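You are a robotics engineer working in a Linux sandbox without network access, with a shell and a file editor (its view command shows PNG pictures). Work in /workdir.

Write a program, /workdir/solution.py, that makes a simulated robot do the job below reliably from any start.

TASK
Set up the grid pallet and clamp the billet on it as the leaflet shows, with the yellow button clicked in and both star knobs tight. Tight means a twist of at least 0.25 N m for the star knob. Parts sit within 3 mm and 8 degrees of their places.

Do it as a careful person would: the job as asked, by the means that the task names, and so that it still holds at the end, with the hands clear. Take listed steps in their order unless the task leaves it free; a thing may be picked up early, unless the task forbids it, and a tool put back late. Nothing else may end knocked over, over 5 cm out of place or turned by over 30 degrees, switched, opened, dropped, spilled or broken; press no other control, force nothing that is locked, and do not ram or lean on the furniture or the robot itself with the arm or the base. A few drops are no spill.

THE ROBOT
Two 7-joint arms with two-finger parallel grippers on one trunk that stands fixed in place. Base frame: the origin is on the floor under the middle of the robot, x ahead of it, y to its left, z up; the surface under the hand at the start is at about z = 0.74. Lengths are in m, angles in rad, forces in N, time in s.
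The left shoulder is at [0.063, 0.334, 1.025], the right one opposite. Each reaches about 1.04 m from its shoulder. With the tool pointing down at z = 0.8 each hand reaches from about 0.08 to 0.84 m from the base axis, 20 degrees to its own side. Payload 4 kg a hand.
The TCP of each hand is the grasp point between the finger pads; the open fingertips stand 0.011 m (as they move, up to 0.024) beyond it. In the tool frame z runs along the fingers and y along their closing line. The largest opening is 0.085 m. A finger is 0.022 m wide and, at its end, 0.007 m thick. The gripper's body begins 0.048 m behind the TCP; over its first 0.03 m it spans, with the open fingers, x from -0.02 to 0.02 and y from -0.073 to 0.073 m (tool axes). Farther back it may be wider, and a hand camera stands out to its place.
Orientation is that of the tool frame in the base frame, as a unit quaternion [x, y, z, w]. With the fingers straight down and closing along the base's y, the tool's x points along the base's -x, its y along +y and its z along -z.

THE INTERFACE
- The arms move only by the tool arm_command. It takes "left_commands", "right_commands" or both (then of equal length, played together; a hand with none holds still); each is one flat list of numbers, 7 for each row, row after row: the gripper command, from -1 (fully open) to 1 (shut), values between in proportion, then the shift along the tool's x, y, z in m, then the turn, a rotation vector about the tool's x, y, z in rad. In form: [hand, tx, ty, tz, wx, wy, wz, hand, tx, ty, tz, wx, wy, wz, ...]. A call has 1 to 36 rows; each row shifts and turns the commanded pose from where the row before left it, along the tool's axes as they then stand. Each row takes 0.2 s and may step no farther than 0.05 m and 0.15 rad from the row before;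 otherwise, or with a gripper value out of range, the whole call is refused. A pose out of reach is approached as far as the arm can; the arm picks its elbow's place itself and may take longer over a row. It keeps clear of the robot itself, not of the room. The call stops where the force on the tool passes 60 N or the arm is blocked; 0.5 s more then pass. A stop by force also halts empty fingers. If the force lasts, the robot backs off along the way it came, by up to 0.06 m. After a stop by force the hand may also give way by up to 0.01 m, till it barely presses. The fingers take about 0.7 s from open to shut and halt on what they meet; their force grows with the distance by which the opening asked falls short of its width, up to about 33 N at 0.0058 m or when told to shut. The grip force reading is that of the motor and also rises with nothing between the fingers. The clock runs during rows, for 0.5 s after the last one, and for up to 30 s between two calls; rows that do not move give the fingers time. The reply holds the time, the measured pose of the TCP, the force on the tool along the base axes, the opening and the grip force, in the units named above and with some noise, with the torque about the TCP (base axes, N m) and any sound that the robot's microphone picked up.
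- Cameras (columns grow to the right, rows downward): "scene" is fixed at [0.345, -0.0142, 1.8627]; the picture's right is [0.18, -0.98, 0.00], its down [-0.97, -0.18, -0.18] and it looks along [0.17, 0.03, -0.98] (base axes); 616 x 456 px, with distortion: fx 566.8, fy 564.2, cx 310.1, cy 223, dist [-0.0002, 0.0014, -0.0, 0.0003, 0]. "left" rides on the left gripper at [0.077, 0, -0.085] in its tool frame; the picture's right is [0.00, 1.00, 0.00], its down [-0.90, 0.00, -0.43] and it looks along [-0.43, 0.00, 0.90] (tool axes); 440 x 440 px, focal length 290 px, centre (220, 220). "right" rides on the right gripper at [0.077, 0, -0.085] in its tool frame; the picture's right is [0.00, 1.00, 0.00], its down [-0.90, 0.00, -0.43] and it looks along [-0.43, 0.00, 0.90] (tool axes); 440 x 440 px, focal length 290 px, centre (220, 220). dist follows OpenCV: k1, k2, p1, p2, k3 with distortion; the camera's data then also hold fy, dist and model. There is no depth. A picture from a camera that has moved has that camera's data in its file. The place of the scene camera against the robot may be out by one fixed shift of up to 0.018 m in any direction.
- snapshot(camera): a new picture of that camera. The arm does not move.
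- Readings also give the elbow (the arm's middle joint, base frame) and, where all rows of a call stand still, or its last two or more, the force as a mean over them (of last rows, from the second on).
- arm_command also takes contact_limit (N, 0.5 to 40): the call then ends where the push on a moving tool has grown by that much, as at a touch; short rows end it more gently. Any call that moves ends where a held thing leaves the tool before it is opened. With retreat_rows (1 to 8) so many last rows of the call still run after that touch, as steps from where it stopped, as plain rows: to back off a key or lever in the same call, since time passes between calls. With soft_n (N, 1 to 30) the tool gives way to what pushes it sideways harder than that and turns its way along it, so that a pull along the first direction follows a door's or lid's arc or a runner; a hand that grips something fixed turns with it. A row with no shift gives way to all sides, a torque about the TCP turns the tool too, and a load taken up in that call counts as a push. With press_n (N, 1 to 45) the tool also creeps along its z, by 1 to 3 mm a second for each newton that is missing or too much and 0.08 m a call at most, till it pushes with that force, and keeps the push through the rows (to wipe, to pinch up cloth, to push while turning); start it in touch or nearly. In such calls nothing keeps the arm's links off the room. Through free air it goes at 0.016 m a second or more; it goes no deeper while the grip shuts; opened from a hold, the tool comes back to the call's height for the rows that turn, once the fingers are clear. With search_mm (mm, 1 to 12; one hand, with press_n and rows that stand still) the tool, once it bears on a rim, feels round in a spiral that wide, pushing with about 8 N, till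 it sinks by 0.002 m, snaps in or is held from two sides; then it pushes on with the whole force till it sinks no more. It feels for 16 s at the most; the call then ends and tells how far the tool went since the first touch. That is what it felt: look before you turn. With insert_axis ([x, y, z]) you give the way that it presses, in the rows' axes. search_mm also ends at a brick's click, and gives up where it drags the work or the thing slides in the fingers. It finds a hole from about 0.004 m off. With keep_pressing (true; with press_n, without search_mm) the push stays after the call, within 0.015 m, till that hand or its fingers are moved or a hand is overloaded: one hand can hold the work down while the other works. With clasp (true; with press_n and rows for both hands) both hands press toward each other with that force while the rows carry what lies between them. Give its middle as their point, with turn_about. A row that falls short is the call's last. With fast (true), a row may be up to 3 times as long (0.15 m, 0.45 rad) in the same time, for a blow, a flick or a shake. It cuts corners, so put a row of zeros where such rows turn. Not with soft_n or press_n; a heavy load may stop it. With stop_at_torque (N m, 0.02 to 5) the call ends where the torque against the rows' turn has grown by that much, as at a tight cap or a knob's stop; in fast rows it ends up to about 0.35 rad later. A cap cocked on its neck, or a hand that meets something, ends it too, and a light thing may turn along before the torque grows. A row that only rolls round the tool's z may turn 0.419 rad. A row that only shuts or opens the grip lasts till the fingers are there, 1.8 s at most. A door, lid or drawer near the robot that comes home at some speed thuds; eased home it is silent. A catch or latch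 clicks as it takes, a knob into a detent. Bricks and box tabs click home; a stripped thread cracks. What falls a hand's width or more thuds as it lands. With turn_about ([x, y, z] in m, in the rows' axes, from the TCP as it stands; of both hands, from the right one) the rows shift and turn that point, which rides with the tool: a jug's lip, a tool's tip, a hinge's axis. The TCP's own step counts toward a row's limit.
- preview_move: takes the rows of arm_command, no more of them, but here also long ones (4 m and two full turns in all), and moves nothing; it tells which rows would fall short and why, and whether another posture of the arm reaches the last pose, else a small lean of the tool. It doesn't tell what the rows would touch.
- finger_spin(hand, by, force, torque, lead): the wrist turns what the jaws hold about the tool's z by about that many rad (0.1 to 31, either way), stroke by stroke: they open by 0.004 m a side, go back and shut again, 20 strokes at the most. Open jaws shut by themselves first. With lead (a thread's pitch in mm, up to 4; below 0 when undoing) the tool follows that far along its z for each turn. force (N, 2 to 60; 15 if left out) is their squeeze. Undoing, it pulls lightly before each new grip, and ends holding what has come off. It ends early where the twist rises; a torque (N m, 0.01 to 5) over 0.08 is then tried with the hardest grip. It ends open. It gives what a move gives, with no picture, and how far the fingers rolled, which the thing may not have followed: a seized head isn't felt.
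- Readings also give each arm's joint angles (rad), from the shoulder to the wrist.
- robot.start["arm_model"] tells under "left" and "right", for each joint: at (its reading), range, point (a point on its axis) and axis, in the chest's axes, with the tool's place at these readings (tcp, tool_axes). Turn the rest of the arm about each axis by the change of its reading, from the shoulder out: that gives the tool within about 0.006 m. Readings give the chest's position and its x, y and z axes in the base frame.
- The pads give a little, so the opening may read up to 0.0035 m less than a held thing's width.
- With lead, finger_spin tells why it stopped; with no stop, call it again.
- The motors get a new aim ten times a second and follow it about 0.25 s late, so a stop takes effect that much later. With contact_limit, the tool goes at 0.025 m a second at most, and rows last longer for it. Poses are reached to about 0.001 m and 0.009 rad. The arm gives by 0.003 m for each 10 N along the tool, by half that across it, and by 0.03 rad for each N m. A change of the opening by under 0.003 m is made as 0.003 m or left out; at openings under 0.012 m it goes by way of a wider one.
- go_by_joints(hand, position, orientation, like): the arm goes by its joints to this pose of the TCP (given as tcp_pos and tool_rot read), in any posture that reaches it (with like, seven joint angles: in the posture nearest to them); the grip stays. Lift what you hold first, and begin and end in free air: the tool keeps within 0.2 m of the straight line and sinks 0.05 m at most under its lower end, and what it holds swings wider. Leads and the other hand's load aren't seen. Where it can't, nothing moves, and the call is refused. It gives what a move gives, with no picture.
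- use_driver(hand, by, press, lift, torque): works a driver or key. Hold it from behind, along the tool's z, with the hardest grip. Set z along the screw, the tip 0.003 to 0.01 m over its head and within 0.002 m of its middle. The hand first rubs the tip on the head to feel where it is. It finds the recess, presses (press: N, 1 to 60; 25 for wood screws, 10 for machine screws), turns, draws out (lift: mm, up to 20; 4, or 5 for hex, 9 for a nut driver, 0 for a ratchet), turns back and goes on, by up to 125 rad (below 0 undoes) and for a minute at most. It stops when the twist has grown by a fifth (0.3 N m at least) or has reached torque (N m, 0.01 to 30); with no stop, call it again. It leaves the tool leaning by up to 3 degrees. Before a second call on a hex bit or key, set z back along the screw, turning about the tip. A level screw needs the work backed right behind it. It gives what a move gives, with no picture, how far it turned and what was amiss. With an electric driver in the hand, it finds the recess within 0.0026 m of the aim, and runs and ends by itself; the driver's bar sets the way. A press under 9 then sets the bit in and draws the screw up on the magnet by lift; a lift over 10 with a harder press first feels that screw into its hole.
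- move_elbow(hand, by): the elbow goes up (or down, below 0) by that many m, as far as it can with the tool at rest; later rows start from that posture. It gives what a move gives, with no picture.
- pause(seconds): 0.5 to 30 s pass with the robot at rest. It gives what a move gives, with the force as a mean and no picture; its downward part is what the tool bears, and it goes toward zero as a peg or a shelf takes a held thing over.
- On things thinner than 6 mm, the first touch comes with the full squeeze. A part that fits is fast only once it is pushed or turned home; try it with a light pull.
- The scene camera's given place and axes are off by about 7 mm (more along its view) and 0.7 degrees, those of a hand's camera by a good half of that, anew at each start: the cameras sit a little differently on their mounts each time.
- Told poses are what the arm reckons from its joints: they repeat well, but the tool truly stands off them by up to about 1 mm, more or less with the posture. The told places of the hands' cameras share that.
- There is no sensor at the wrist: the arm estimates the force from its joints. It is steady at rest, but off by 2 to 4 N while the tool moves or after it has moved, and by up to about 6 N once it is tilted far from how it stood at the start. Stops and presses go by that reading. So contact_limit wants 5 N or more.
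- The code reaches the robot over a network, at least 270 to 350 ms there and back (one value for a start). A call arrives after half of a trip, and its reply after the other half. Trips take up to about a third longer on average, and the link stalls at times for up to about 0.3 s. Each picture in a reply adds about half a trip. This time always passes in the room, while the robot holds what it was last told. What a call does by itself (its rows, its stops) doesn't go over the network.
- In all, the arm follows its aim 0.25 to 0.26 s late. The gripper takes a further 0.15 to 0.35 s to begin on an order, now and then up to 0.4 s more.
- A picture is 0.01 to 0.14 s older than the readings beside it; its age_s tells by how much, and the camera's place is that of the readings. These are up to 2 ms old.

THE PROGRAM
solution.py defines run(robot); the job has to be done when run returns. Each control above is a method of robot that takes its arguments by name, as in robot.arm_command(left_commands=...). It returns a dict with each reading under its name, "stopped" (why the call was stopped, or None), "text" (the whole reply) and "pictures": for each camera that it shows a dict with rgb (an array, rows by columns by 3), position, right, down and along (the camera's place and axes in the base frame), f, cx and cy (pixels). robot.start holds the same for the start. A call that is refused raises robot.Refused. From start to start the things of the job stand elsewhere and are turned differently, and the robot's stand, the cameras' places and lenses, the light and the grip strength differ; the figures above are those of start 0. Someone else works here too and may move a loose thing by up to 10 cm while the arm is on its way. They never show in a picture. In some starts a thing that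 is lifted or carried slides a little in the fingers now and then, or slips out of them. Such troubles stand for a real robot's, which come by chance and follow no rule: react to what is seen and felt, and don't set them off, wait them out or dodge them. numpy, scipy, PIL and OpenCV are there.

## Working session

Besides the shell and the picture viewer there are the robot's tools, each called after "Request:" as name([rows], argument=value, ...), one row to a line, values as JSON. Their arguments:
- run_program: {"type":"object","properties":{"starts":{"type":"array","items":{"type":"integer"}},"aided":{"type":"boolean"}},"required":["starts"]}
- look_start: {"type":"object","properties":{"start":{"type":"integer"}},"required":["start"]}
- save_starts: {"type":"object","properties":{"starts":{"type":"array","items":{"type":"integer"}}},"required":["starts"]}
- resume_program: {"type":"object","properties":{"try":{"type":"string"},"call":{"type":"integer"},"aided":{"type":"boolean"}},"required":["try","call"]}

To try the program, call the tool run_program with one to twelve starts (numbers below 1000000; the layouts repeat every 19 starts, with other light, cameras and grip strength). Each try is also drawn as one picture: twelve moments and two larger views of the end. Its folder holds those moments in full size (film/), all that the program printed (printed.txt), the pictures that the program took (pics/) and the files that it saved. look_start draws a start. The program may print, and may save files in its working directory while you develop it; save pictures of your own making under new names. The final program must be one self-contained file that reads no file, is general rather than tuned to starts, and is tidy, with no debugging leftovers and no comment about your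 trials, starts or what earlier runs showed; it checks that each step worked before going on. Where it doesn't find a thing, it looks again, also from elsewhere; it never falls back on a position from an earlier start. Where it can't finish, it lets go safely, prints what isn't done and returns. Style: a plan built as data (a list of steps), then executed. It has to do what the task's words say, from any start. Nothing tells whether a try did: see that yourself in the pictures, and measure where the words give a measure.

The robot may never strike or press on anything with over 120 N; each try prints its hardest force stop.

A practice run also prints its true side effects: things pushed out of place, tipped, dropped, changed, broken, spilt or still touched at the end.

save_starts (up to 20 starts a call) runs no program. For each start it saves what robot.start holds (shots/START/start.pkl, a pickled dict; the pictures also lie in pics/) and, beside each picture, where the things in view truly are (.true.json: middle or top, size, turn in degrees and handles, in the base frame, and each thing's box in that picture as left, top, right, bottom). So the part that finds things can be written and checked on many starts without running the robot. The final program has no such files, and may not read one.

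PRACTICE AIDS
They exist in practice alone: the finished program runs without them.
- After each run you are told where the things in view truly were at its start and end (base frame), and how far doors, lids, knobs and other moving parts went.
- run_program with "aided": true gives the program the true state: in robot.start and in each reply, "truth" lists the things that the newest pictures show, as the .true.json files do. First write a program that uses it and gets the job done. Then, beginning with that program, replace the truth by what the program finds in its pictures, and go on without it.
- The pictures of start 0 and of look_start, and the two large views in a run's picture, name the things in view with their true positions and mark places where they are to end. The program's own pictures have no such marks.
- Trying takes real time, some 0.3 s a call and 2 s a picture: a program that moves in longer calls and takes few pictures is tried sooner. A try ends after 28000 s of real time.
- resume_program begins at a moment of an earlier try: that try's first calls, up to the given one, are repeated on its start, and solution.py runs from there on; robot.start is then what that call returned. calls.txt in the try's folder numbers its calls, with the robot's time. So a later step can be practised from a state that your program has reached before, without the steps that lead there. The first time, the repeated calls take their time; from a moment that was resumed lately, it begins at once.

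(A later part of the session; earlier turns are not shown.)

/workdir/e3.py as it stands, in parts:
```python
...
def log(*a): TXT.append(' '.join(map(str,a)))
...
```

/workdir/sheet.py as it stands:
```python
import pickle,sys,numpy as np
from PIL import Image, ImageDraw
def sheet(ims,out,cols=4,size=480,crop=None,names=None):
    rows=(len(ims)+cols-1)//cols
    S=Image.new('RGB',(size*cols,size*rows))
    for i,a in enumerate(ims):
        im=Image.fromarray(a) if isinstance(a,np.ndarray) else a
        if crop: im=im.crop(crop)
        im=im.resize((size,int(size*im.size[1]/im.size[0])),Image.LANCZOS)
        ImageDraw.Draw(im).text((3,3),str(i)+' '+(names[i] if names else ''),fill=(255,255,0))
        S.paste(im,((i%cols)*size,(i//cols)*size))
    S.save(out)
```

Request:
run_program(starts=[5,6,7,8,9,10,11,12,13,14,15,16], aided=true)

```text
start 5: the program ran to its end; ended at 106 s after 66 calls; force stops 0; side effects: none; picture: runs/008_start5/film.png
truly, at the start (base frame, m): grid pallet middle [0.463, -0.078, 0.788], turned 95.0 degrees; rest pad middle [0.605, 0.048, 0.751], turned 153.0 degrees; rest pad middle [0.241, 0.107, 0.751], turned 83.0 degrees; rest pad middle [0.367, 0.219, 0.751], turned 6.0 degrees; rest pad middle [0.357, 0.164, 0.751], turned 164.0 degrees; stop pin middle [0.266, -0.266, 0.76], turned -122.0 degrees; stop pin middle [0.279, -0.307, 0.76], turned 171.0 degrees; stop pin middle [0.359, -0.524, 0.76], turned -34.0 degrees; heel post middle [0.37, 0.317, 0.764], turned 35.0 degrees; heel post middle [0.631, 0.092, 0.749], turned -171.0 degrees; aluminium billet middle [0.298, -0.035, 0.752], turned -1.0 degrees; side jaw middle [0.323, -0.403, 0.759], turned -98.0 degrees; strap clamp middle [0.395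, 0.1, 0.747], turned -136.0 degrees; thick washer middle [0.268, 0.149, 0.744], turned 123.0 degrees; strap clamp middle [0.641, 0.143, 0.747], turned 10.0 degrees; thick washer middle [0.32, 0.049, 0.744], turned 45.0 degrees
truly, at the end (base frame, m): grid pallet middle [0.463, -0.078, 0.788], turned 95.0 degrees; rest pad middle [0.241, 0.107, 0.751], turned 83.0 degrees; rest pad middle [0.367, 0.219, 0.751], turned 6.0 degrees; rest pad middle [0.357, 0.164, 0.751], turned 164.0 degrees; stop pin middle [0.266, -0.266, 0.76], turned -122.0 degrees; stop pin middle [0.279, -0.307, 0.76], turned 171.0 degrees; stop pin middle [0.359, -0.524, 0.76], turned -34.0 degrees; heel post middle [0.37, 0.317, 0.764], turned 35.0 degrees; aluminium billet middle [0.298, -0.035, 0.752], turned -1.0 degrees; side jaw middle [0.323, -0.403, 0.759], turned -98.0 degrees; strap clamp middle [0.395, 0.1, 0.747], turned -136.0 degrees; thick washer middle [0.268, 0.149, 0.744], turned 123.0 degrees; strap clamp middle [0.641, 0.143, 0.747], turned 10.0 degrees; thick washer middle [0.32, 0.049, 0.744], turned 45.0 degrees; star knob middle [0.306, -0.167, 0.751], turned 172.0 degrees; star knob middle [0.645, -0.469, 0.751], turned -43.0 degrees
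real 151.92770671844482 1798129781.7422566

start 6: the program ran to its end; ended at 113 s after 66 calls; force stops 0; side effects: none; picture: runs/008_start6/film.png
truly, at the start (base frame, m): grid pallet middle [0.482, -0.086, 0.788], turned -96.0 degrees; rest pad middle [0.549, 0.334, 0.751], turned 69.0 degrees; rest pad middle [0.358, 0.232, 0.751], turned 13.0 degrees; rest pad middle [0.436, 0.269, 0.751], turned -59.0 degrees; rest pad middle [0.544, 0.067, 0.751], turned 14.0 degrees; stop pin middle [0.627, -0.199, 0.76], turned -150.0 degrees; stop pin middle [0.533, -0.482, 0.76], turned 145.0 degrees; stop pin middle [0.609, -0.455, 0.76], turned -50.0 degrees; heel post middle [0.585, 0.126, 0.764], turned -19.0 degrees; heel post middle [0.595, 0.262, 0.764], turned 144.0 degrees; aluminium billet middle [0.302, -0.046, 0.752], turned 38.0 degrees; side jaw middle [0.378, -0.469, 0.755], turned -63.0 degrees; strap clamp middle [0.428, 0.189, 0.747], turned -97.0 degrees; thick washer middle [0.466, 0.355, 0.744], turned -94.0 degrees; strap clamp middle [0.331, 0.184, 0.747], turned 5.0 degrees; thick washer middle [0.693, 0.126, 0.744], turned -158.0 degrees
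truly, at the end (base frame, m): grid pallet middle [0.482, -0.086, 0.788], turned -96.0 degrees; rest pad middle [0.549, 0.334, 0.751], turned 69.0 degrees; rest pad middle [0.358, 0.232, 0.751], turned 13.0 degrees; rest pad middle [0.436, 0.269, 0.751], turned -59.0 degrees; rest pad middle [0.544, 0.067, 0.751], turned 14.0 degrees; stop pin middle [0.627, -0.199, 0.76], turned -150.0 degrees; stop pin middle [0.533, -0.482, 0.76], turned 145.0 degrees; stop pin middle [0.609, -0.455, 0.76], turned -50.0 degrees; heel post middle [0.585, 0.126, 0.764], turned -19.0 degrees; heel post middle [0.595, 0.262, 0.764], turned 144.0 degrees; aluminium billet middle [0.302, -0.046, 0.752], turned 38.0 degrees; side jaw middle [0.378, -0.469, 0.755], turned -63.0 degrees; strap clamp middle [0.428, 0.189, 0.747], turned -97.0 degrees; thick washer middle [0.466, 0.355, 0.744], turned -94.0 degrees; strap clamp middle [0.331, 0.184, 0.747], turned 5.0 degrees; thick washer middle [0.693, 0.126, 0.744], turned -158.0 degrees
real 155.76799416542053 1798129774.916056

start 7: the program ran to its end; ended at 110 s after 61 calls; force stops 0; side effects: none; picture: runs/008_start7/film.png
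truly, at the start (base frame, m): grid pallet middle [0.584, -0.011, 0.788], turned -92.0 degrees; rest pad middle [0.712, 0.306, 0.751], turned 136.0 degrees; rest pad middle [0.715, 0.405, 0.751], turned 55.0 degrees; rest pad middle [0.403, 0.412, 0.751], turned 77.0 degrees; rest pad middle [0.489, 0.266, 0.751], turned -96.0 degrees; stop pin middle [0.584, -0.378, 0.76], turned 175.0 degrees; stop pin middle [0.707, -0.085, 0.76], turned -106.0 degrees; stop pin middle [0.659, -0.153, 0.76], turned -2.0 degrees; heel post middle [0.444, 0.44, 0.764], turned -171.0 degrees; heel post middle [0.528, 0.281, 0.764], turned -52.0 degrees; aluminium billet middle [0.435, 0.18, 0.752], turned 116.0 degrees; side jaw middle [0.406, -0.033, 0.755], turned -87.0 degrees; strap clamp middle [0.74, 0.128, 0.747], turned 128.0 degrees; thick washer middle [0.612, 0.402, 0.744], turned 137.0 degrees; strap clamp middle [0.544, 0.475, 0.747], turned 123.0 degrees; thick washer middle [0.408, 0.291, 0.744], turned 43.0 degrees
truly, at the end (base frame, m): grid pallet middle [0.584, -0.011, 0.788], turned -92.0 degrees; rest pad middle [0.712, 0.306, 0.751], turned 136.0 degrees; rest pad middle [0.715, 0.405, 0.751], turned 55.0 degrees; rest pad middle [0.403, 0.412, 0.751], turned 77.0 degrees; rest pad middle [0.489, 0.266, 0.751], turned -96.0 degrees; stop pin middle [0.584, -0.378, 0.76], turned 175.0 degrees; stop pin middle [0.707, -0.085, 0.76], turned -106.0 degrees; stop pin middle [0.659, -0.153, 0.76], turned -2.0 degrees; heel post middle [0.444, 0.44, 0.764], turned -171.0 degrees; heel post middle [0.528, 0.281, 0.764], turned -52.0 degrees; aluminium billet middle [0.435, 0.18, 0.752], turned 116.0 degrees; side jaw middle [0.406, -0.033, 0.755], turned -87.0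 degrees; strap clamp middle [0.74, 0.128, 0.747], turned 128.0 degrees; thick washer middle [0.612, 0.402, 0.744], turned 137.0 degrees; strap clamp middle [0.544, 0.475, 0.747], turned 123.0 degrees; thick washer middle [0.408, 0.291, 0.744], turned 43.0 degrees
real 156.48868775367737 1798129728.4367745

start 8: the program ran to its end; ended at 101 s after 61 calls; force stops 0; side effects: none; picture: runs/008_start8/film.png
truly, at the start (base frame, m): grid pallet middle [0.576, 0.021, 0.788], turned -93.0 degrees; rest pad middle [0.338, 0.091, 0.751], turned -17.0 degrees; rest pad middle [0.352, 0.329, 0.751], turned -130.0 degrees; rest pad middle [0.692, 0.339, 0.751], turned 28.0 degrees; rest pad middle [0.534, 0.436, 0.751], turned -168.0 degrees; stop pin middle [0.339, -0.2, 0.76], turned 151.0 degrees; stop pin middle [0.39, -0.206, 0.76], turned 174.0 degrees; stop pin middle [0.42, -0.355, 0.76], turned 58.0 degrees; heel post middle [0.654, 0.422, 0.764], turned 48.0 degrees; heel post middle [0.524, 0.212, 0.764], turned 63.0 degrees; aluminium billet middle [0.406, 0.214, 0.752], turned 12.0 degrees; side jaw middle [0.411, -0.073, 0.755], turned -13.0 degrees; strap clamp middle [0.481, 0.327, 0.747], turned -46.0 degrees; thick washer middle [0.398, 0.143, 0.744], turned -160.0 degrees; strap clamp middle [0.46, 0.466, 0.747], turned 22.0 degrees; thick washer middle [0.838, 0.263, 0.744], turned 105.0 degrees
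truly, at the end (base frame, m): grid pallet middle [0.576, 0.021, 0.788], turned -93.0 degrees; rest pad middle [0.338, 0.091, 0.751], turned -17.0 degrees; rest pad middle [0.692, 0.339, 0.751], turned 28.0 degrees; rest pad middle [0.534, 0.436, 0.751], turned -168.0 degrees; stop pin middle [0.339, -0.2, 0.76], turned 151.0 degrees; stop pin middle [0.39, -0.206, 0.76], turned 174.0 degrees; stop pin middle [0.42, -0.355, 0.76], turned 58.0 degrees; heel post middle [0.654, 0.422, 0.764], turned 48.0 degrees; heel post middle [0.524, 0.212, 0.764], turned 63.0 degrees; aluminium billet middle [0.406, 0.214, 0.752], turned 12.0 degrees; side jaw middle [0.411, -0.073, 0.755], turned -13.0 degrees; strap clamp middle [0.481, 0.327, 0.747], turned -46.0 degrees; thick washer middle [0.398, 0.143, 0.744], turned -160.0 degrees; strap clamp middle [0.46, 0.466, 0.747], turned 22.0 degrees; thick washer middle [0.838, 0.263, 0.744], turned 105.0 degrees; star knob middle [0.715, 0.087, 0.751], turned -20.0 degrees
real 151.14813446998596 1798129724.311373

start 9: the program ran to its end; ended at 100 s after 61 calls; force stops 0; side effects: none; picture: runs/008_start9/film.png
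truly, at the start (base frame, m): grid pallet middle [0.624, -0.157, 0.788], turned -94.0 degrees; rest pad middle [0.394, -0.057, 0.751], turned 174.0 degrees; rest pad middle [0.387, 0.113, 0.751], turned 158.0 degrees; rest pad middle [0.621, 0.214, 0.751], turned 41.0 degrees; rest pad middle [0.75, -0.222, 0.751], turned 111.0 degrees; stop pin middle [0.404, -0.301, 0.76], turned -112.0 degrees; stop pin middle [0.535, -0.482, 0.76], turned -23.0 degrees; stop pin middle [0.533, -0.526, 0.76], turned -95.0 degrees; heel post middle [0.439, 0.074, 0.764], turned -126.0 degrees; heel post middle [0.393, -0.02, 0.764], turned -13.0 degrees; aluminium billet middle [0.477, -0.182, 0.752], turned -85.0 degrees; side jaw middle [0.605, -0.301, 0.755], turned 2.0 degrees; strap clamp middle [0.423, 0.189, 0.747], turned -92.0 degrees; thick washer middle [0.533, -0.001, 0.744], turned 66.0 degrees; strap clamp middle [0.487, 0.072, 0.747], turned 90.0 degrees; thick washer middle [0.665, 0.23, 0.744], turned 17.0 degrees
truly, at the end (base frame, m): grid pallet middle [0.624, -0.157, 0.788], turned -94.0 degrees; rest pad middle [0.394, -0.057, 0.751], turned 174.0 degrees; rest pad middle [0.387, 0.113, 0.751], turned 158.0 degrees; rest pad middle [0.621, 0.214, 0.751], turned 41.0 degrees; rest pad middle [0.75, -0.222, 0.751], turned 111.0 degrees; stop pin middle [0.404, -0.301, 0.76], turned -112.0 degrees; stop pin middle [0.535, -0.482, 0.76], turned -23.0 degrees; stop pin middle [0.533, -0.526, 0.76], turned -95.0 degrees; heel post middle [0.439, 0.074, 0.764], turned -126.0 degrees; heel post middle [0.393, -0.02, 0.764], turned -13.0 degrees; aluminium billet middle [0.477, -0.182, 0.752], turned -85.0 degrees; side jaw middle [0.605, -0.301, 0.755],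 turned 2.0 degrees; strap clamp middle [0.423, 0.189, 0.747], turned -92.0 degrees; thick washer middle [0.533, -0.001, 0.744], turned 66.0 degrees; strap clamp middle [0.487, 0.072, 0.747], turned 90.0 degrees; thick washer middle [0.665, 0.23, 0.744], turned 17.0 degrees
real 150.07439517974854 1798129677.598472

start 10: the program ran to its end; ended at 99 s after 61 calls; force stops 0; side effects: none; picture: runs/008_start10/film.png
truly, at the start (base frame, m): grid pallet middle [0.507, -0.07, 0.788], turned -94.0 degrees; rest pad middle [0.31, 0.157, 0.751], turned 117.0 degrees; rest pad middle [0.362, 0.108, 0.751], turned 88.0 degrees; rest pad middle [0.388, 0.321, 0.751], turned -99.0 degrees; rest pad middle [0.414, 0.245, 0.751], turned 161.0 degrees; stop pin middle [0.658, -0.287, 0.76], turned -45.0 degrees; stop pin middle [0.435, -0.327, 0.76], turned -105.0 degrees; stop pin middle [0.619, -0.442, 0.76], turned -170.0 degrees; heel post middle [0.571, 0.348, 0.764], turned -36.0 degrees; heel post middle [0.654, 0.258, 0.764], turned -101.0 degrees; aluminium billet middle [0.336, -0.014, 0.752], turned 141.0 degrees; side jaw middle [0.388, -0.251, 0.755], turned -177.0 degrees; strap clamp middle [0.607, 0.079, 0.747], turned -177.0 degrees; thick washer middle [0.463, 0.085, 0.744], turned 12.0 degrees; strap clamp middle [0.424, 0.188, 0.747], turned 154.0 degrees; thick washer middle [0.457, 0.366, 0.744], turned -83.0 degrees
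truly, at the end (base frame, m): grid pallet middle [0.507, -0.07, 0.788], turned -94.0 degrees; rest pad middle [0.31, 0.157, 0.751], turned 117.0 degrees; rest pad middle [0.362, 0.108, 0.751], turned 88.0 degrees; rest pad middle [0.388, 0.321, 0.751], turned -99.0 degrees; rest pad middle [0.414, 0.245, 0.751], turned 161.0 degrees; stop pin middle [0.658, -0.287, 0.76], turned -45.0 degrees; stop pin middle [0.435, -0.327, 0.76], turned -105.0 degrees; stop pin middle [0.619, -0.442, 0.76], turned -170.0 degrees; heel post middle [0.654, 0.258, 0.764], turned -101.0 degrees; aluminium billet middle [0.336, -0.014, 0.752], turned 141.0 degrees; side jaw middle [0.388, -0.251, 0.755], turned -177.0 degrees; strap clamp middle [0.607, 0.079, 0.747], turned -177.0 degrees; thick washer middle [0.463, 0.085, 0.744], turned 12.0 degrees; strap clamp middle [0.424, 0.188, 0.747], turned 154.0 degrees; thick washer middle [0.457, 0.366, 0.744], turned -83.0 degrees; star knob middle [0.368, -0.417, 0.751], turned -16.0 degrees
real 145.4292140007019 1798129722.4990106

start 11: the program ran to its end; ended at 123 s after 71 calls; force stops 0; side effects: none; picture: runs/008_start11/film.png
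truly, at the start (base frame, m): grid pallet middle [0.528, 0.02, 0.788], turned -90.0 degrees; rest pad middle [0.672, 0.122, 0.751], turned 116.0 degrees; rest pad middle [0.488, 0.198, 0.751], turned 117.0 degrees; rest pad middle [0.354, 0.46, 0.751], turned -52.0 degrees; rest pad middle [0.695, 0.353, 0.748], turned 106.0 degrees; stop pin middle [0.64, 0.076, 0.76], turned -116.0 degrees; stop pin middle [0.486, -0.152, 0.76], turned 70.0 degrees; stop pin middle [0.427, -0.203, 0.76], turned 159.0 degrees; heel post middle [0.467, 0.441, 0.764], turned 59.0 degrees; heel post middle [0.424, 0.235, 0.749], turned 164.0 degrees; aluminium billet middle [0.353, 0.088, 0.752], turned -22.0 degrees; side jaw middle [0.322, -0.062, 0.755], turned -88.0 degrees; strap clamp middle [0.431, 0.29, 0.747], turned 135.0 degrees; thick washer middle [0.499, 0.372, 0.744], turned 65.0 degrees; strap clamp middle [0.39, 0.199, 0.747], turned -25.0 degrees; thick washer middle [0.465, 0.21, 0.744], turned 163.0 degrees
truly, at the end (base frame, m): grid pallet middle [0.528, 0.02, 0.788], turned -90.0 degrees; rest pad middle [0.672, 0.122, 0.751], turned 116.0 degrees; rest pad middle [0.488, 0.198, 0.751], turned 117.0 degrees; rest pad middle [0.354, 0.46, 0.751], turned -52.0 degrees; rest pad middle [0.695, 0.353, 0.748], turned 106.0 degrees; stop pin middle [0.64, 0.076, 0.76], turned -116.0 degrees; stop pin middle [0.486, -0.152, 0.76], turned 70.0 degrees; stop pin middle [0.427, -0.203, 0.76], turned 159.0 degrees; heel post middle [0.467, 0.441, 0.764], turned 59.0 degrees; heel post middle [0.424, 0.235, 0.749], turned 164.0 degrees; aluminium billet middle [0.353, 0.088, 0.752], turned -22.0 degrees; side jaw middle [0.322, -0.062, 0.755], turned -88.0 degrees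; strap clamp middle [0.431, 0.29, 0.747], turned 135.0 degrees; thick washer middle [0.499, 0.372, 0.744], turned 65.0 degrees; strap clamp middle [0.39, 0.199, 0.747], turned -25.0 degrees; thick washer middle [0.465, 0.21, 0.744], turned 163.0 degrees
real 181.34240221977234 1798129674.6884823

start 12: the program ran to its end; ended at 109 s after 61 calls; force stops 0; side effects: none; picture: runs/008_start12/film.png
truly, at the start (base frame, m): grid pallet middle [0.601, -0.121, 0.788], turned -89.0 degrees; rest pad middle [0.739, -0.118, 0.751], turned 124.0 degrees; rest pad middle [0.562, 0.226, 0.751], turned 83.0 degrees; rest pad middle [0.633, 0.281, 0.751], turned 139.0 degrees; rest pad middle [0.445, 0.17, 0.751], turned 125.0 degrees; stop pin middle [0.535, -0.522, 0.76], turned -55.0 degrees; stop pin middle [0.67, -0.531, 0.76], turned 104.0 degrees; stop pin middle [0.55, -0.391, 0.76], turned -75.0 degrees; heel post middle [0.482, -0.043, 0.764], turned -38.0 degrees; heel post middle [0.778, 0.055, 0.764], turned -33.0 degrees; aluminium billet middle [0.441, -0.185, 0.752], turned -142.0 degrees; side jaw middle [0.424, -0.433, 0.755], turned -86.0 degrees; strap clamp middle [0.446, 0.031, 0.747], turned -123.0 degrees; thick washer middle [0.724, 0.006, 0.744], turned 64.0 degrees; strap clamp middle [0.522, 0.061, 0.747], turned 77.0 degrees; thick washer middle [0.419, -0.069, 0.744], turned 145.0 degrees
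truly, at the end (base frame, m): grid pallet middle [0.601, -0.121, 0.788], turned -89.0 degrees; rest pad middle [0.739, -0.118, 0.751], turned 124.0 degrees; rest pad middle [0.633, 0.281, 0.751], turned 139.0 degrees; stop pin middle [0.535, -0.522, 0.76], turned -55.0 degrees; stop pin middle [0.67, -0.531, 0.76], turned 104.0 degrees; stop pin middle [0.55, -0.391, 0.76], turned -75.0 degrees; heel post middle [0.482, -0.043, 0.764], turned -38.0 degrees; heel post middle [0.778, 0.055, 0.764], turned -33.0 degrees; aluminium billet middle [0.441, -0.185, 0.752], turned -142.0 degrees; side jaw middle [0.424, -0.433, 0.755], turned -86.0 degrees; strap clamp middle [0.446, 0.031, 0.747], turned -123.0 degrees; thick washer middle [0.724, 0.006, 0.744], turned 64.0 degrees; strap clamp middle [0.522, 0.061, 0.747], turned 77.0 degrees; thick washer middle [0.419, -0.069, 0.744], turned 145.0 degrees; star knob middle [0.585, -0.515, 0.751], turned 176.0 degrees; star knob middle [0.467, -0.302, 0.751], turned 179.0 degrees
real 159.53933191299438 1798129677.4610503

start 13: the program ran to its end; ended at 106 s after 61 calls; force stops 0; side effects: none; picture: runs/008_start13/film.png
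truly, at the start (base frame, m): grid pallet middle [0.562, -0.052, 0.788], turned -95.0 degrees; rest pad middle [0.684, 0.072, 0.751], turned -32.0 degrees; rest pad middle [0.558, 0.272, 0.751], turned -178.0 degrees; rest pad middle [0.361, 0.04, 0.751], turned -135.0 degrees; rest pad middle [0.566, 0.107, 0.751], turned 38.0 degrees; stop pin middle [0.587, -0.23, 0.76], turned 163.0 degrees; stop pin middle [0.708, -0.458, 0.76], turned 178.0 degrees; stop pin middle [0.722, -0.3, 0.76], turned -77.0 degrees; heel post middle [0.675, 0.183, 0.764], turned 94.0 degrees; heel post middle [0.559, 0.231, 0.764], turned 167.0 degrees; aluminium billet middle [0.404, -0.238, 0.752], turned -152.0 degrees; side jaw middle [0.476, -0.438, 0.755], turned -111.0 degrees; strap clamp middle [0.384, 0.173, 0.747], turned 62.0 degrees; thick washer middle [0.711, 0.114, 0.744], turned 79.0 degrees; strap clamp middle [0.499, 0.284, 0.747], turned 96.0 degrees; thick washer middle [0.621, 0.299, 0.744], turned 113.0 degrees
truly, at the end (base frame, m): grid pallet middle [0.562, -0.052, 0.788], turned -95.0 degrees; rest pad middle [0.684, 0.072, 0.751], turned -32.0 degrees; rest pad middle [0.558, 0.272, 0.751], turned -178.0 degrees; rest pad middle [0.361, 0.04, 0.751], turned -135.0 degrees; rest pad middle [0.566, 0.107, 0.751], turned 38.0 degrees; stop pin middle [0.587, -0.23, 0.76], turned 163.0 degrees; stop pin middle [0.708, -0.458, 0.76], turned 178.0 degrees; stop pin middle [0.722, -0.3, 0.76], turned -77.0 degrees; heel post middle [0.675, 0.183, 0.764], turned 94.0 degrees; heel post middle [0.559, 0.231, 0.764], turned 167.0 degrees; aluminium billet middle [0.404, -0.238, 0.752], turned -152.0 degrees; side jaw middle [0.476, -0.438, 0.755], turned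 -111.0 degrees; strap clamp middle [0.384, 0.173, 0.747], turned 62.0 degrees; thick washer middle [0.711, 0.114, 0.744], turned 79.0 degrees; strap clamp middle [0.499, 0.284, 0.747], turned 96.0 degrees; thick washer middle [0.621, 0.299, 0.744], turned 113.0 degrees
real 157.39723086357117 1798129673.155375

start 14: the program ran to its end; ended at 98 s after 61 calls; force stops 0; side effects: none; picture: runs/008_start14/film.png
truly, at the start (base frame, m): grid pallet middle [0.586, -0.162, 0.788], turned -85.0 degrees; rest pad middle [0.465, 0.143, 0.751], turned 104.0 degrees; rest pad middle [0.365, 0.017, 0.751], turned -128.0 degrees; rest pad middle [0.345, -0.019, 0.751], turned 82.0 degrees; rest pad middle [0.704, 0.301, 0.751], turned 161.0 degrees; stop pin middle [0.328, -0.323, 0.76], turned -149.0 degrees; stop pin middle [0.695, -0.517, 0.76], turned -70.0 degrees; stop pin middle [0.659, -0.539, 0.76], turned -8.0 degrees; heel post middle [0.678, 0.012, 0.764], turned -93.0 degrees; heel post middle [0.646, 0.275, 0.764], turned 170.0 degrees; aluminium billet middle [0.401, -0.099, 0.752], turned 82.0 degrees; side jaw middle [0.373, -0.238, 0.755], turned 54.0 degrees; strap clamp middle [0.508, 0.07, 0.747], turned -124.0 degrees; thick washer middle [0.693, 0.275, 0.744], turned -52.0 degrees; strap clamp middle [0.4, 0.267, 0.747], turned 64.0 degrees; thick washer middle [0.402, 0.016, 0.744], turned 123.0 degrees
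truly, at the end (base frame, m): grid pallet middle [0.586, -0.162, 0.788], turned -85.0 degrees; rest pad middle [0.465, 0.143, 0.751], turned 104.0 degrees; rest pad middle [0.365, 0.017, 0.751], turned -128.0 degrees; rest pad middle [0.345, -0.019, 0.751], turned 82.0 degrees; rest pad middle [0.704, 0.301, 0.751], turned 161.0 degrees; stop pin middle [0.328, -0.323, 0.76], turned -149.0 degrees; stop pin middle [0.695, -0.517, 0.76], turned -70.0 degrees; stop pin middle [0.659, -0.539, 0.76], turned -8.0 degrees; heel post middle [0.678, 0.012, 0.764], turned -93.0 degrees; heel post middle [0.646, 0.275, 0.764], turned 170.0 degrees; aluminium billet middle [0.401, -0.099, 0.752], turned 82.0 degrees; side jaw middle [0.373, -0.238, 0.755], turned 54.0 degrees; strap clamp middle [0.508, 0.07, 0.747], turned -124.0 degrees; thick washer middle [0.693, 0.275, 0.744], turned -52.0 degrees; strap clamp middle [0.4, 0.267, 0.747], turned 64.0 degrees; thick washer middle [0.402, 0.016, 0.744], turned 123.0 degrees
real 141.37555360794067 1798129770.7673738

start 15: the program ran to its end; ended at 104 s after 61 calls; force stops 0; side effects: none; picture: runs/008_start15/film.png
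truly, at the start (base frame, m): grid pallet middle [0.648, -0.155, 0.788], turned -84.0 degrees; rest pad middle [0.506, 0.027, 0.751], turned -120.0 degrees; rest pad middle [0.684, 0.079, 0.763], turned 22.0 degrees; rest pad middle [0.671, 0.285, 0.751], turned -98.0 degrees; rest pad middle [0.548, 0.009, 0.751], turned -106.0 degrees; stop pin middle [0.401, -0.172, 0.76], turned 60.0 degrees; stop pin middle [0.459, -0.207, 0.76], turned -4.0 degrees; stop pin middle [0.774, -0.274, 0.76], turned -131.0 degrees; heel post middle [0.438, 0.272, 0.764], turned 157.0 degrees; heel post middle [0.67, 0.234, 0.764], turned 62.0 degrees; aluminium billet middle [0.47, -0.083, 0.752], turned 93.0 degrees; side jaw middle [0.736, -0.545, 0.755], turned -139.0 degrees; strap clamp middle [0.447, 0.082, 0.747], turned 62.0 degrees; thick washer middle [0.771, 0.089, 0.744], turned -77.0 degrees; strap clamp middle [0.479, 0.201, 0.747], turned 32.0 degrees; thick washer middle [0.823, 0.13, 0.744], turned -128.0 degrees
truly, at the end (base frame, m): grid pallet middle [0.648, -0.155, 0.788], turned -84.0 degrees; rest pad middle [0.506, 0.027, 0.751], turned -120.0 degrees; rest pad middle [0.684, 0.079, 0.763], turned 22.0 degrees; rest pad middle [0.671, 0.285, 0.751], turned -98.0 degrees; rest pad middle [0.548, 0.009, 0.751], turned -106.0 degrees; stop pin middle [0.401, -0.172, 0.76], turned 60.0 degrees; stop pin middle [0.459, -0.207, 0.76], turned -4.0 degrees; stop pin middle [0.774, -0.274, 0.76], turned -131.0 degrees; heel post middle [0.438, 0.272, 0.764], turned 157.0 degrees; heel post middle [0.67, 0.234, 0.764], turned 62.0 degrees; aluminium billet middle [0.47, -0.083, 0.752], turned 93.0 degrees; side jaw middle [0.736, -0.545, 0.755], turned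 -139.0 degrees; strap clamp middle [0.447, 0.082, 0.747], turned 62.0 degrees; thick washer middle [0.771, 0.089, 0.744], turned -77.0 degrees; strap clamp middle [0.479, 0.201, 0.747], turned 32.0 degrees; thick washer middle [0.823, 0.13, 0.744], turned -128.0 degrees
real 152.94531750679016 1798129726.6956108

start 16: the program ran to its end; ended at 104 s after 61 calls; force stops 0; side effects: none; picture: runs/008_start16/film.png
truly, at the start (base frame, m): grid pallet middle [0.545, -0.135, 0.788], turned -92.0 degrees; rest pad middle [0.414, 0.078, 0.751], turned -98.0 degrees; rest pad middle [0.63, 0.013, 0.751], turned 54.0 degrees; rest pad middle [0.671, 0.137, 0.751], turned -128.0 degrees; rest pad middle [0.502, 0.113, 0.751], turned -13.0 degrees; stop pin middle [0.398, -0.33, 0.76], turned -84.0 degrees; stop pin middle [0.538, -0.498, 0.76], turned 112.0 degrees; stop pin middle [0.69, -0.417, 0.76], turned 77.0 degrees; heel post middle [0.387, 0.243, 0.764], turned -43.0 degrees; heel post middle [0.426, 0.203, 0.764], turned 139.0 degrees; aluminium billet middle [0.386, -0.037, 0.752], turned -68.0 degrees; side jaw middle [0.299, -0.548, 0.755], turned 171.0 degrees; strap clamp middle [0.452, 0.107, 0.747], turned -71.0 degrees; thick washer middle [0.347, 0.191, 0.744], turned 63.0 degrees; strap clamp middle [0.34, 0.078, 0.747], turned 9.0 degrees; thick washer middle [0.393, 0.132, 0.744], turned 3.0 degrees
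truly, at the end (base frame, m): grid pallet middle [0.545, -0.135, 0.788], turned -92.0 degrees; rest pad middle [0.414, 0.078, 0.751], turned -98.0 degrees; rest pad middle [0.63, 0.013, 0.751], turned 54.0 degrees; rest pad middle [0.671, 0.137, 0.751], turned -128.0 degrees; rest pad middle [0.502, 0.113, 0.751], turned -13.0 degrees; stop pin middle [0.398, -0.33, 0.76], turned -84.0 degrees; stop pin middle [0.538, -0.498, 0.76], turned 112.0 degrees; stop pin middle [0.69, -0.417, 0.76], turned 77.0 degrees; heel post middle [0.387, 0.243, 0.764], turned -43.0 degrees; heel post middle [0.426, 0.203, 0.764], turned 139.0 degrees; aluminium billet middle [0.386, -0.037, 0.752], turned -68.0 degrees; side jaw middle [0.299, -0.548, 0.755], turned 171.0 degrees; strap clamp middle [0.452, 0.107, 0.747], turned -71.0 degrees; thick washer middle [0.347, 0.191, 0.744], turned 63.0 degrees; strap clamp middle [0.34, 0.078, 0.747], turned 9.0 degrees; thick washer middle [0.393, 0.132, 0.744], turned 3.0 degrees
real 145.15873908996582 1798129778.9092033
```

```bash
cd /workdir; python3 -c "
from sheet import *
L=pickle.load(open('runs/008_start15/log.pkl','rb'))
sheet([l['pic']['rgb'] for l in L[:12]],'v/a.png',4,440)
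I=[];N=[]
for s,n in [(5,'side jaw'),(10,'side jaw'),(7,'side jaw'),(6,'rest pad'),(11,'rest pad'),(5,'heel post'),(9,'strap clamp'),(12,'thick washer'),(13,'aluminium billet')]:
    for l in pickle.load(open(f'runs/008_start{s}/log.pkl','rb')):
        if l['name']==n: I.append(l['pic']['rgb']);N.append(str(s))
sheet(I,'v/b.png',6,330,crop=(140,140,300,300),names=N)
"; grep -h -i "short\|stopped" runs/008*/log.txt | cut -c1-200 | sort | uniq -c | sort -rn | head
```

```text
(no output)
```

View /workdir/v/a.png

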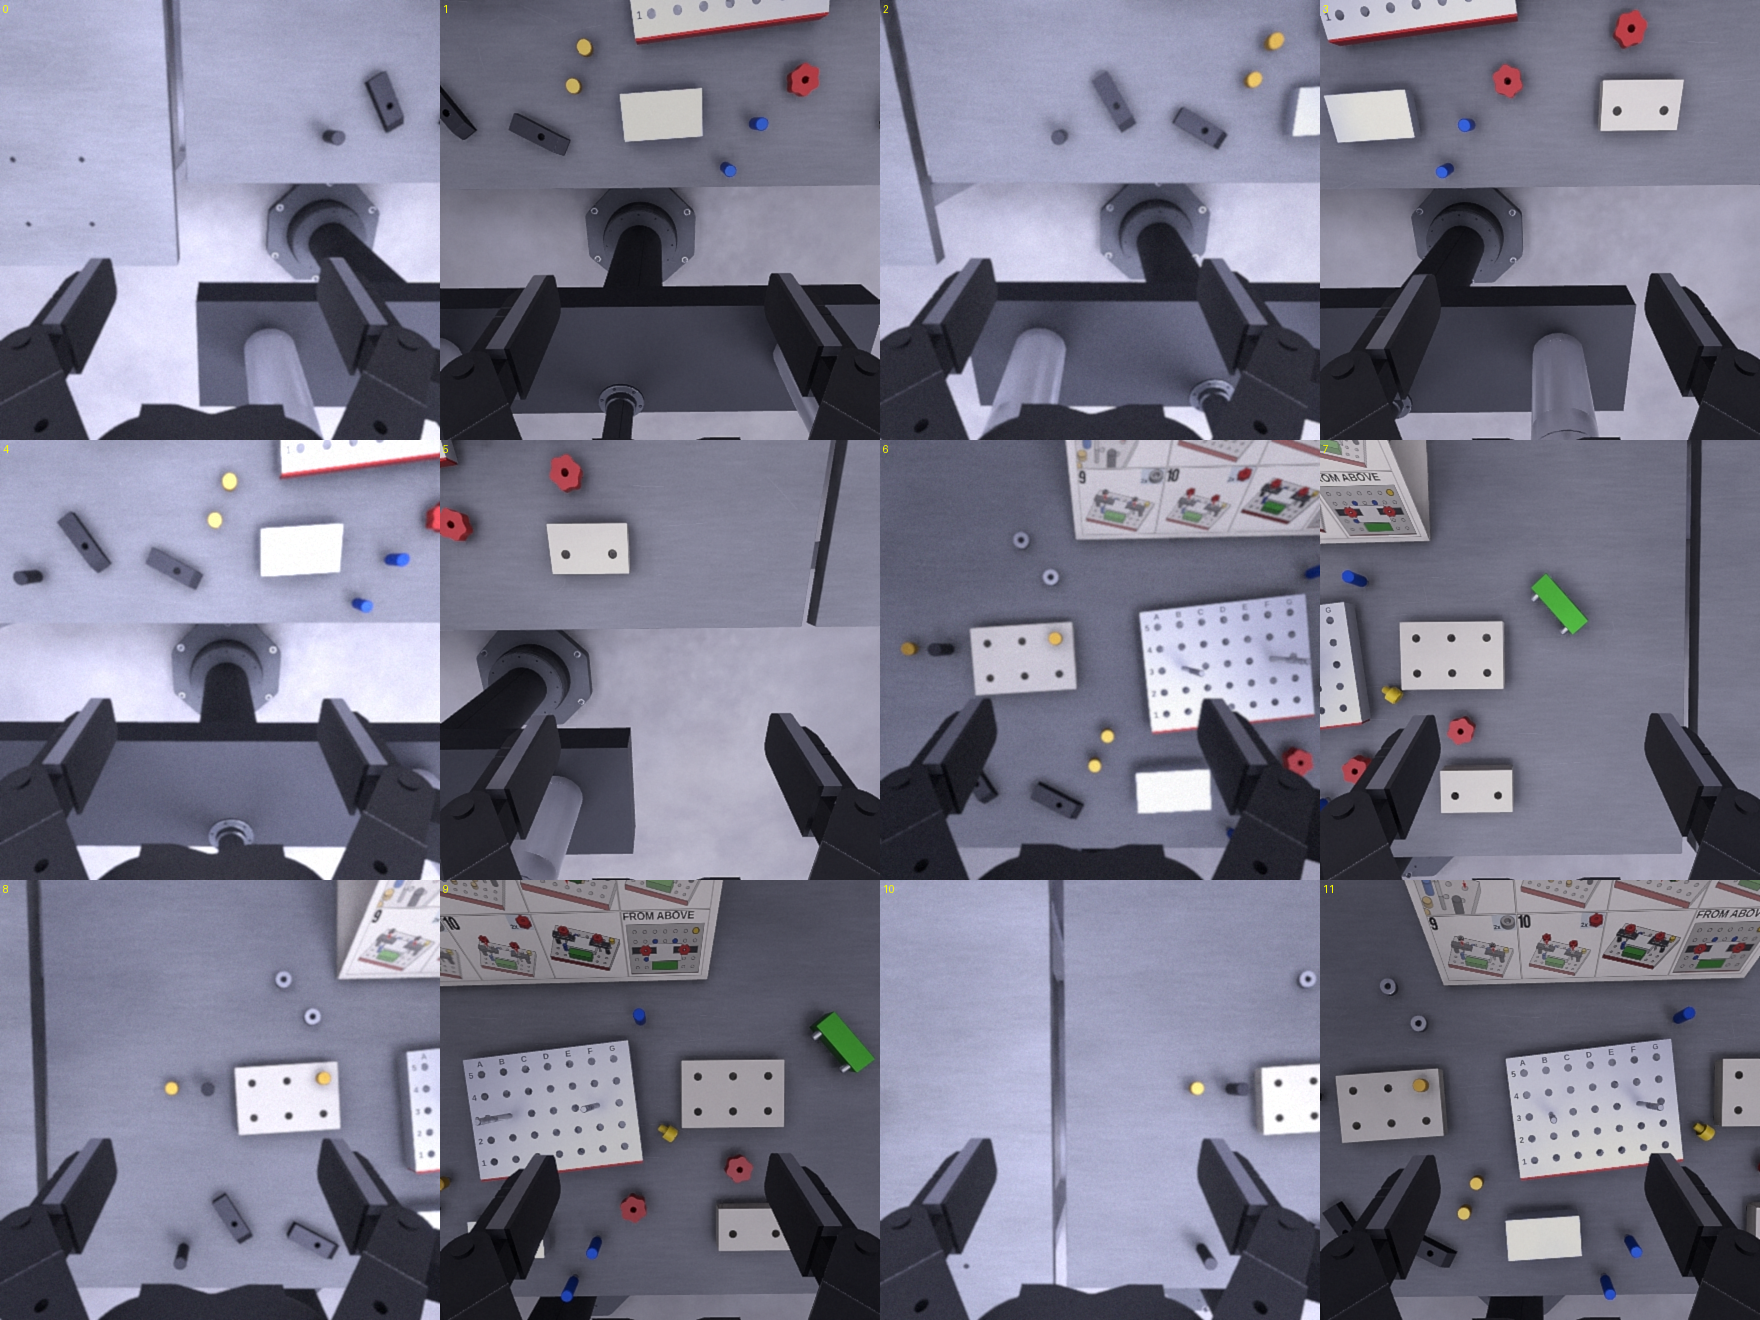

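View /workdir/v/b.png

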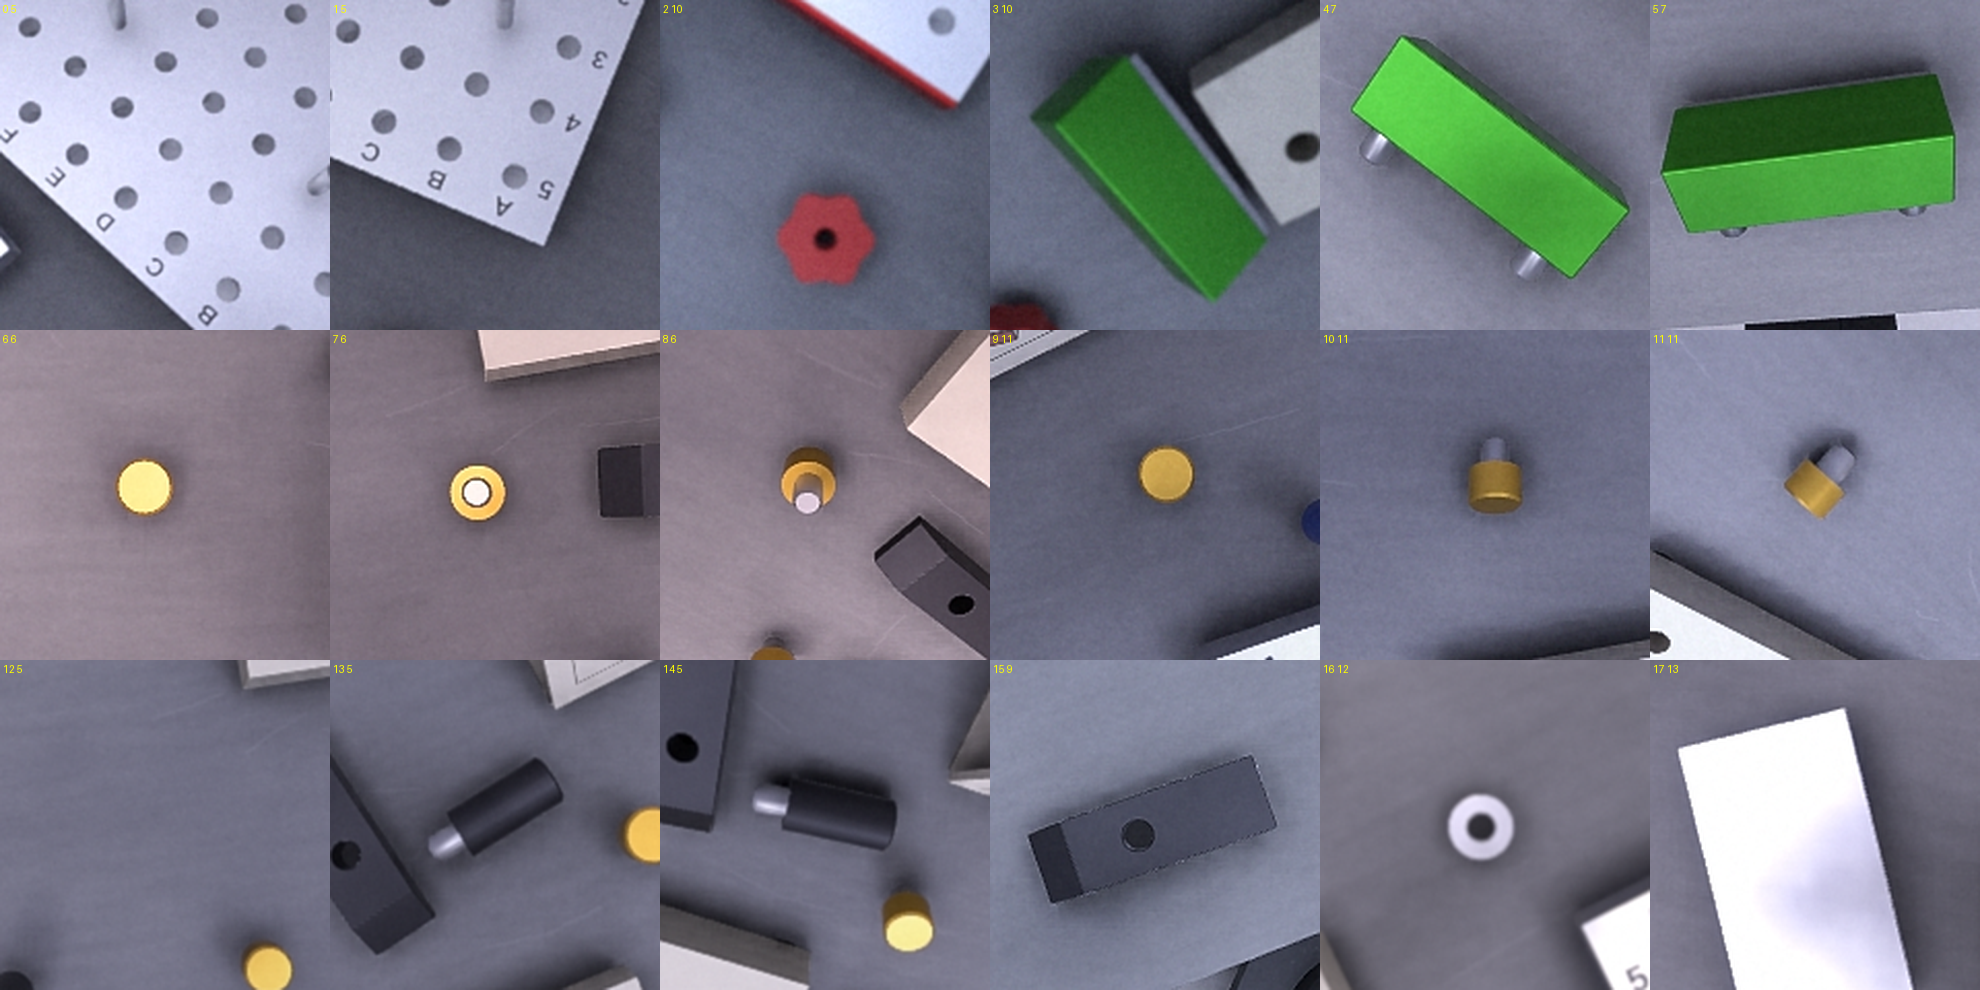

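```bash
cd /workdir; grep -B1 -hv "^left\|^right" runs/008*/log.txt | cut -c1-260 | head -40; python3 -c "
import pickle
for s in range(5,17):
    L=pickle.load(open(f'runs/008_start{s}/log.pkl','rb')); print(s,L[0]['pic']['f'],L[1]['pic']['f'],L[0]['pic']['cx'],L[0]['pic'].get('dist'),L[0]['last']['chest position'],end=' | ')"
```

```text
right 12 [13.2  6.2  6.6] [-0.05   0.078  0.205] None 43.6 [-0.557, 0.977, -1.428, 2.527, -0.845, -0.885, 1.408]
chest axes: [[1.0, 0.0, 0.0], [0.0, 1.0, 0.0], [0.0, 0.0, 1.0]]
--
right 6 [-17.3  99.7  34.5] [-0.006  0.003  0.277] None 56.3 [-0.483, 0.609, -1.497, 2.531, -1.587, -0.75, 1.457]
chest axes: [[1.0, -0.0001, 0.0], [0.0001, 1.0, 0.0], [0.0, 0.0, 1.0]]
--
left 7 [  97.3 -115.9   50.8] [-0.166 -0.215 -0.077] None 85.8 [-0.202, 0.915, -1.494, 2.531, -1.11, -1.121, 1.21]
chest axes: [[1.0, 0.0, 0.0], [0.0, 1.0, 0.0], [0.0, 0.0, 1.0]]
--
right 5 [ 3.3 16.4  7.6] [0.004 0.001 0.017] None 60.9 [1.018, 0.284, 0.241, 2.532, -2.58, 0.14, 2.578]
chest axes: [[1.0, 0.0, 0.0], [0.0, 1.0, 0.0], [0.0, 0.0, 1.0]]
--
left 12 [ 3.2 -2.   2. ] [ 0.016  0.022 -0.057] None 86.4 [0.255, 0.511, -0.351, 2.527, -0.077, -0.744, 0.236]
chest axes: [[1.0, 0.0, 0.0], [0.0, 1.0, 0.0], [0.0, 0.0, 1.0]]
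--
left 6 [ 6.2 18.   8.6] [-0.001  0.008  0.058] None 110.1 [-0.73, 0.892, -1.497, 2.529, -1.428, -1.004, 1.393]
chest axes: [[1.0, 0.0, 0.0], [0.0, 1.0, 0.0], [0.0, 0.0, 1.0]]
--
left 2 [ 4.3 -2.8  3.5] [0.007 0.022 0.02 ] None 119.1 [-1.019, 0.726, -1.766, 2.384, -1.843, -0.986, 1.719]
chest axes: [[1.0, 0.0, 0.0], [0.0, 1.0, 0.0], [0.0, 0.0, 1.0]]
--
right 6 [22.4  2.1  9.4] [ 0.001  0.001 -0.012] None 54.6 [-0.665, 0.71, -1.342, 2.532, -1.384, -0.778, 1.356]
chest axes: [[1.0, 0.0, 0.0], [0.0, 1.0, 0.0], [0.0, 0.0, 1.0]]
--
left 8 [29.4 -0.3  9.8] [0.001 0.006 0.021] None 98.3 [0.279, 0.312, -0.148, 2.529, -0.251, -0.147, 0.276]
chest axes: [[1.0, 0.0, 0.0], [0.0, 1.0, 0.0], [0.0, 0.0, 1.0]]
--
right 12 [5.1 0.7 1.7] [-0.011  0.026  0.065] None 43.9 [-0.602, 1.164, -1.484, 2.534, -0.824, -1.283, 1.316]
chest axes: [[1.0, 0.0, 0.0], [0.0, 1.0, 0.0], [0.0, 0.0, 1.0]]
--
right 7 [185.9 119.7  63.9] [ 0.065 -0.366  0.307] None 47.0 [-0.674, 0.902, -1.491, 2.531, -0.976, -1.063, 1.234]
chest axes: [[1.0, 0.0, 0.0], [0.0, 1.0, 0.0], [0.0, 0.0, 1.0]]
--
right 5 [15.  57.7 33.8] [-0.005  0.003  0.139] None 54.1 [-0.602, 0.623, -1.503, 2.529, -1.583, -0.75, 1.484]
chest axes: [[1.0, 0.0, 0.0], [0.0, 1.0, 0.0], [0.0, 0.0, 1.0]]
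--
right 8 [-7.   2.9 -1.5] [-0.056 -0.035  0.09 ] None 59.9 [-0.36, 1.391, -1.164, 0.086, -2.016, -1.738, 2.402]
chest axes: [[1.0, 0.0, 0.0], [0.0, 1.0, 0.0], [0.0, 0.0, 1.0]]
right 4 [  -1.7    0.3 -133. ] [-0.002 -0.003 -0.   ] None 61.9 [-0.34, 1.374, -1.199, 0.035, -1.972, -1.773, 2.426]
chest axes: [[1.0, 0.0, 0.0], [0.0, 1.0, 0.0], [0.0, 0.0, 1.0]]
5 290.2 290.2 220.0 None [0.0, -0.0003, 1.0246] | 6 290.2 290.2 220.0 None [-0.0001, -0.0001, 1.0249] | 7 290.2 290.2 220.0 None [0.0001, -0.0001, 1.0247] | 8 290.2 290.2 220.0 None [0.0001, -0.0, 1.0248] | 9 290.2 290.2 220.0 None [-0.0, -0.0, 1.0249] | 10 290.2 290.2 220.0 None [-0.0001, 0.0001, 1.0246] | 11 290.2 290.2 220.0 None [0.0, 0.0, 1.0247] | 12 290.2 290.2 220.0 None [-0.0001, -0.0001, 1.0248] | 13 290.2 290.2 220.0 None [0.0002, -0.0, 1.0247] | 14 290.2 290.2 220.0 None [-0.0, 0.0002, 1.0248] | 15 290.2 290.2 220.0 None [0.0, -0.0001, 1.0248] | 16 290.2 290.2 220.0 None [-0.0, 0.0001, 1.0248] | 
```

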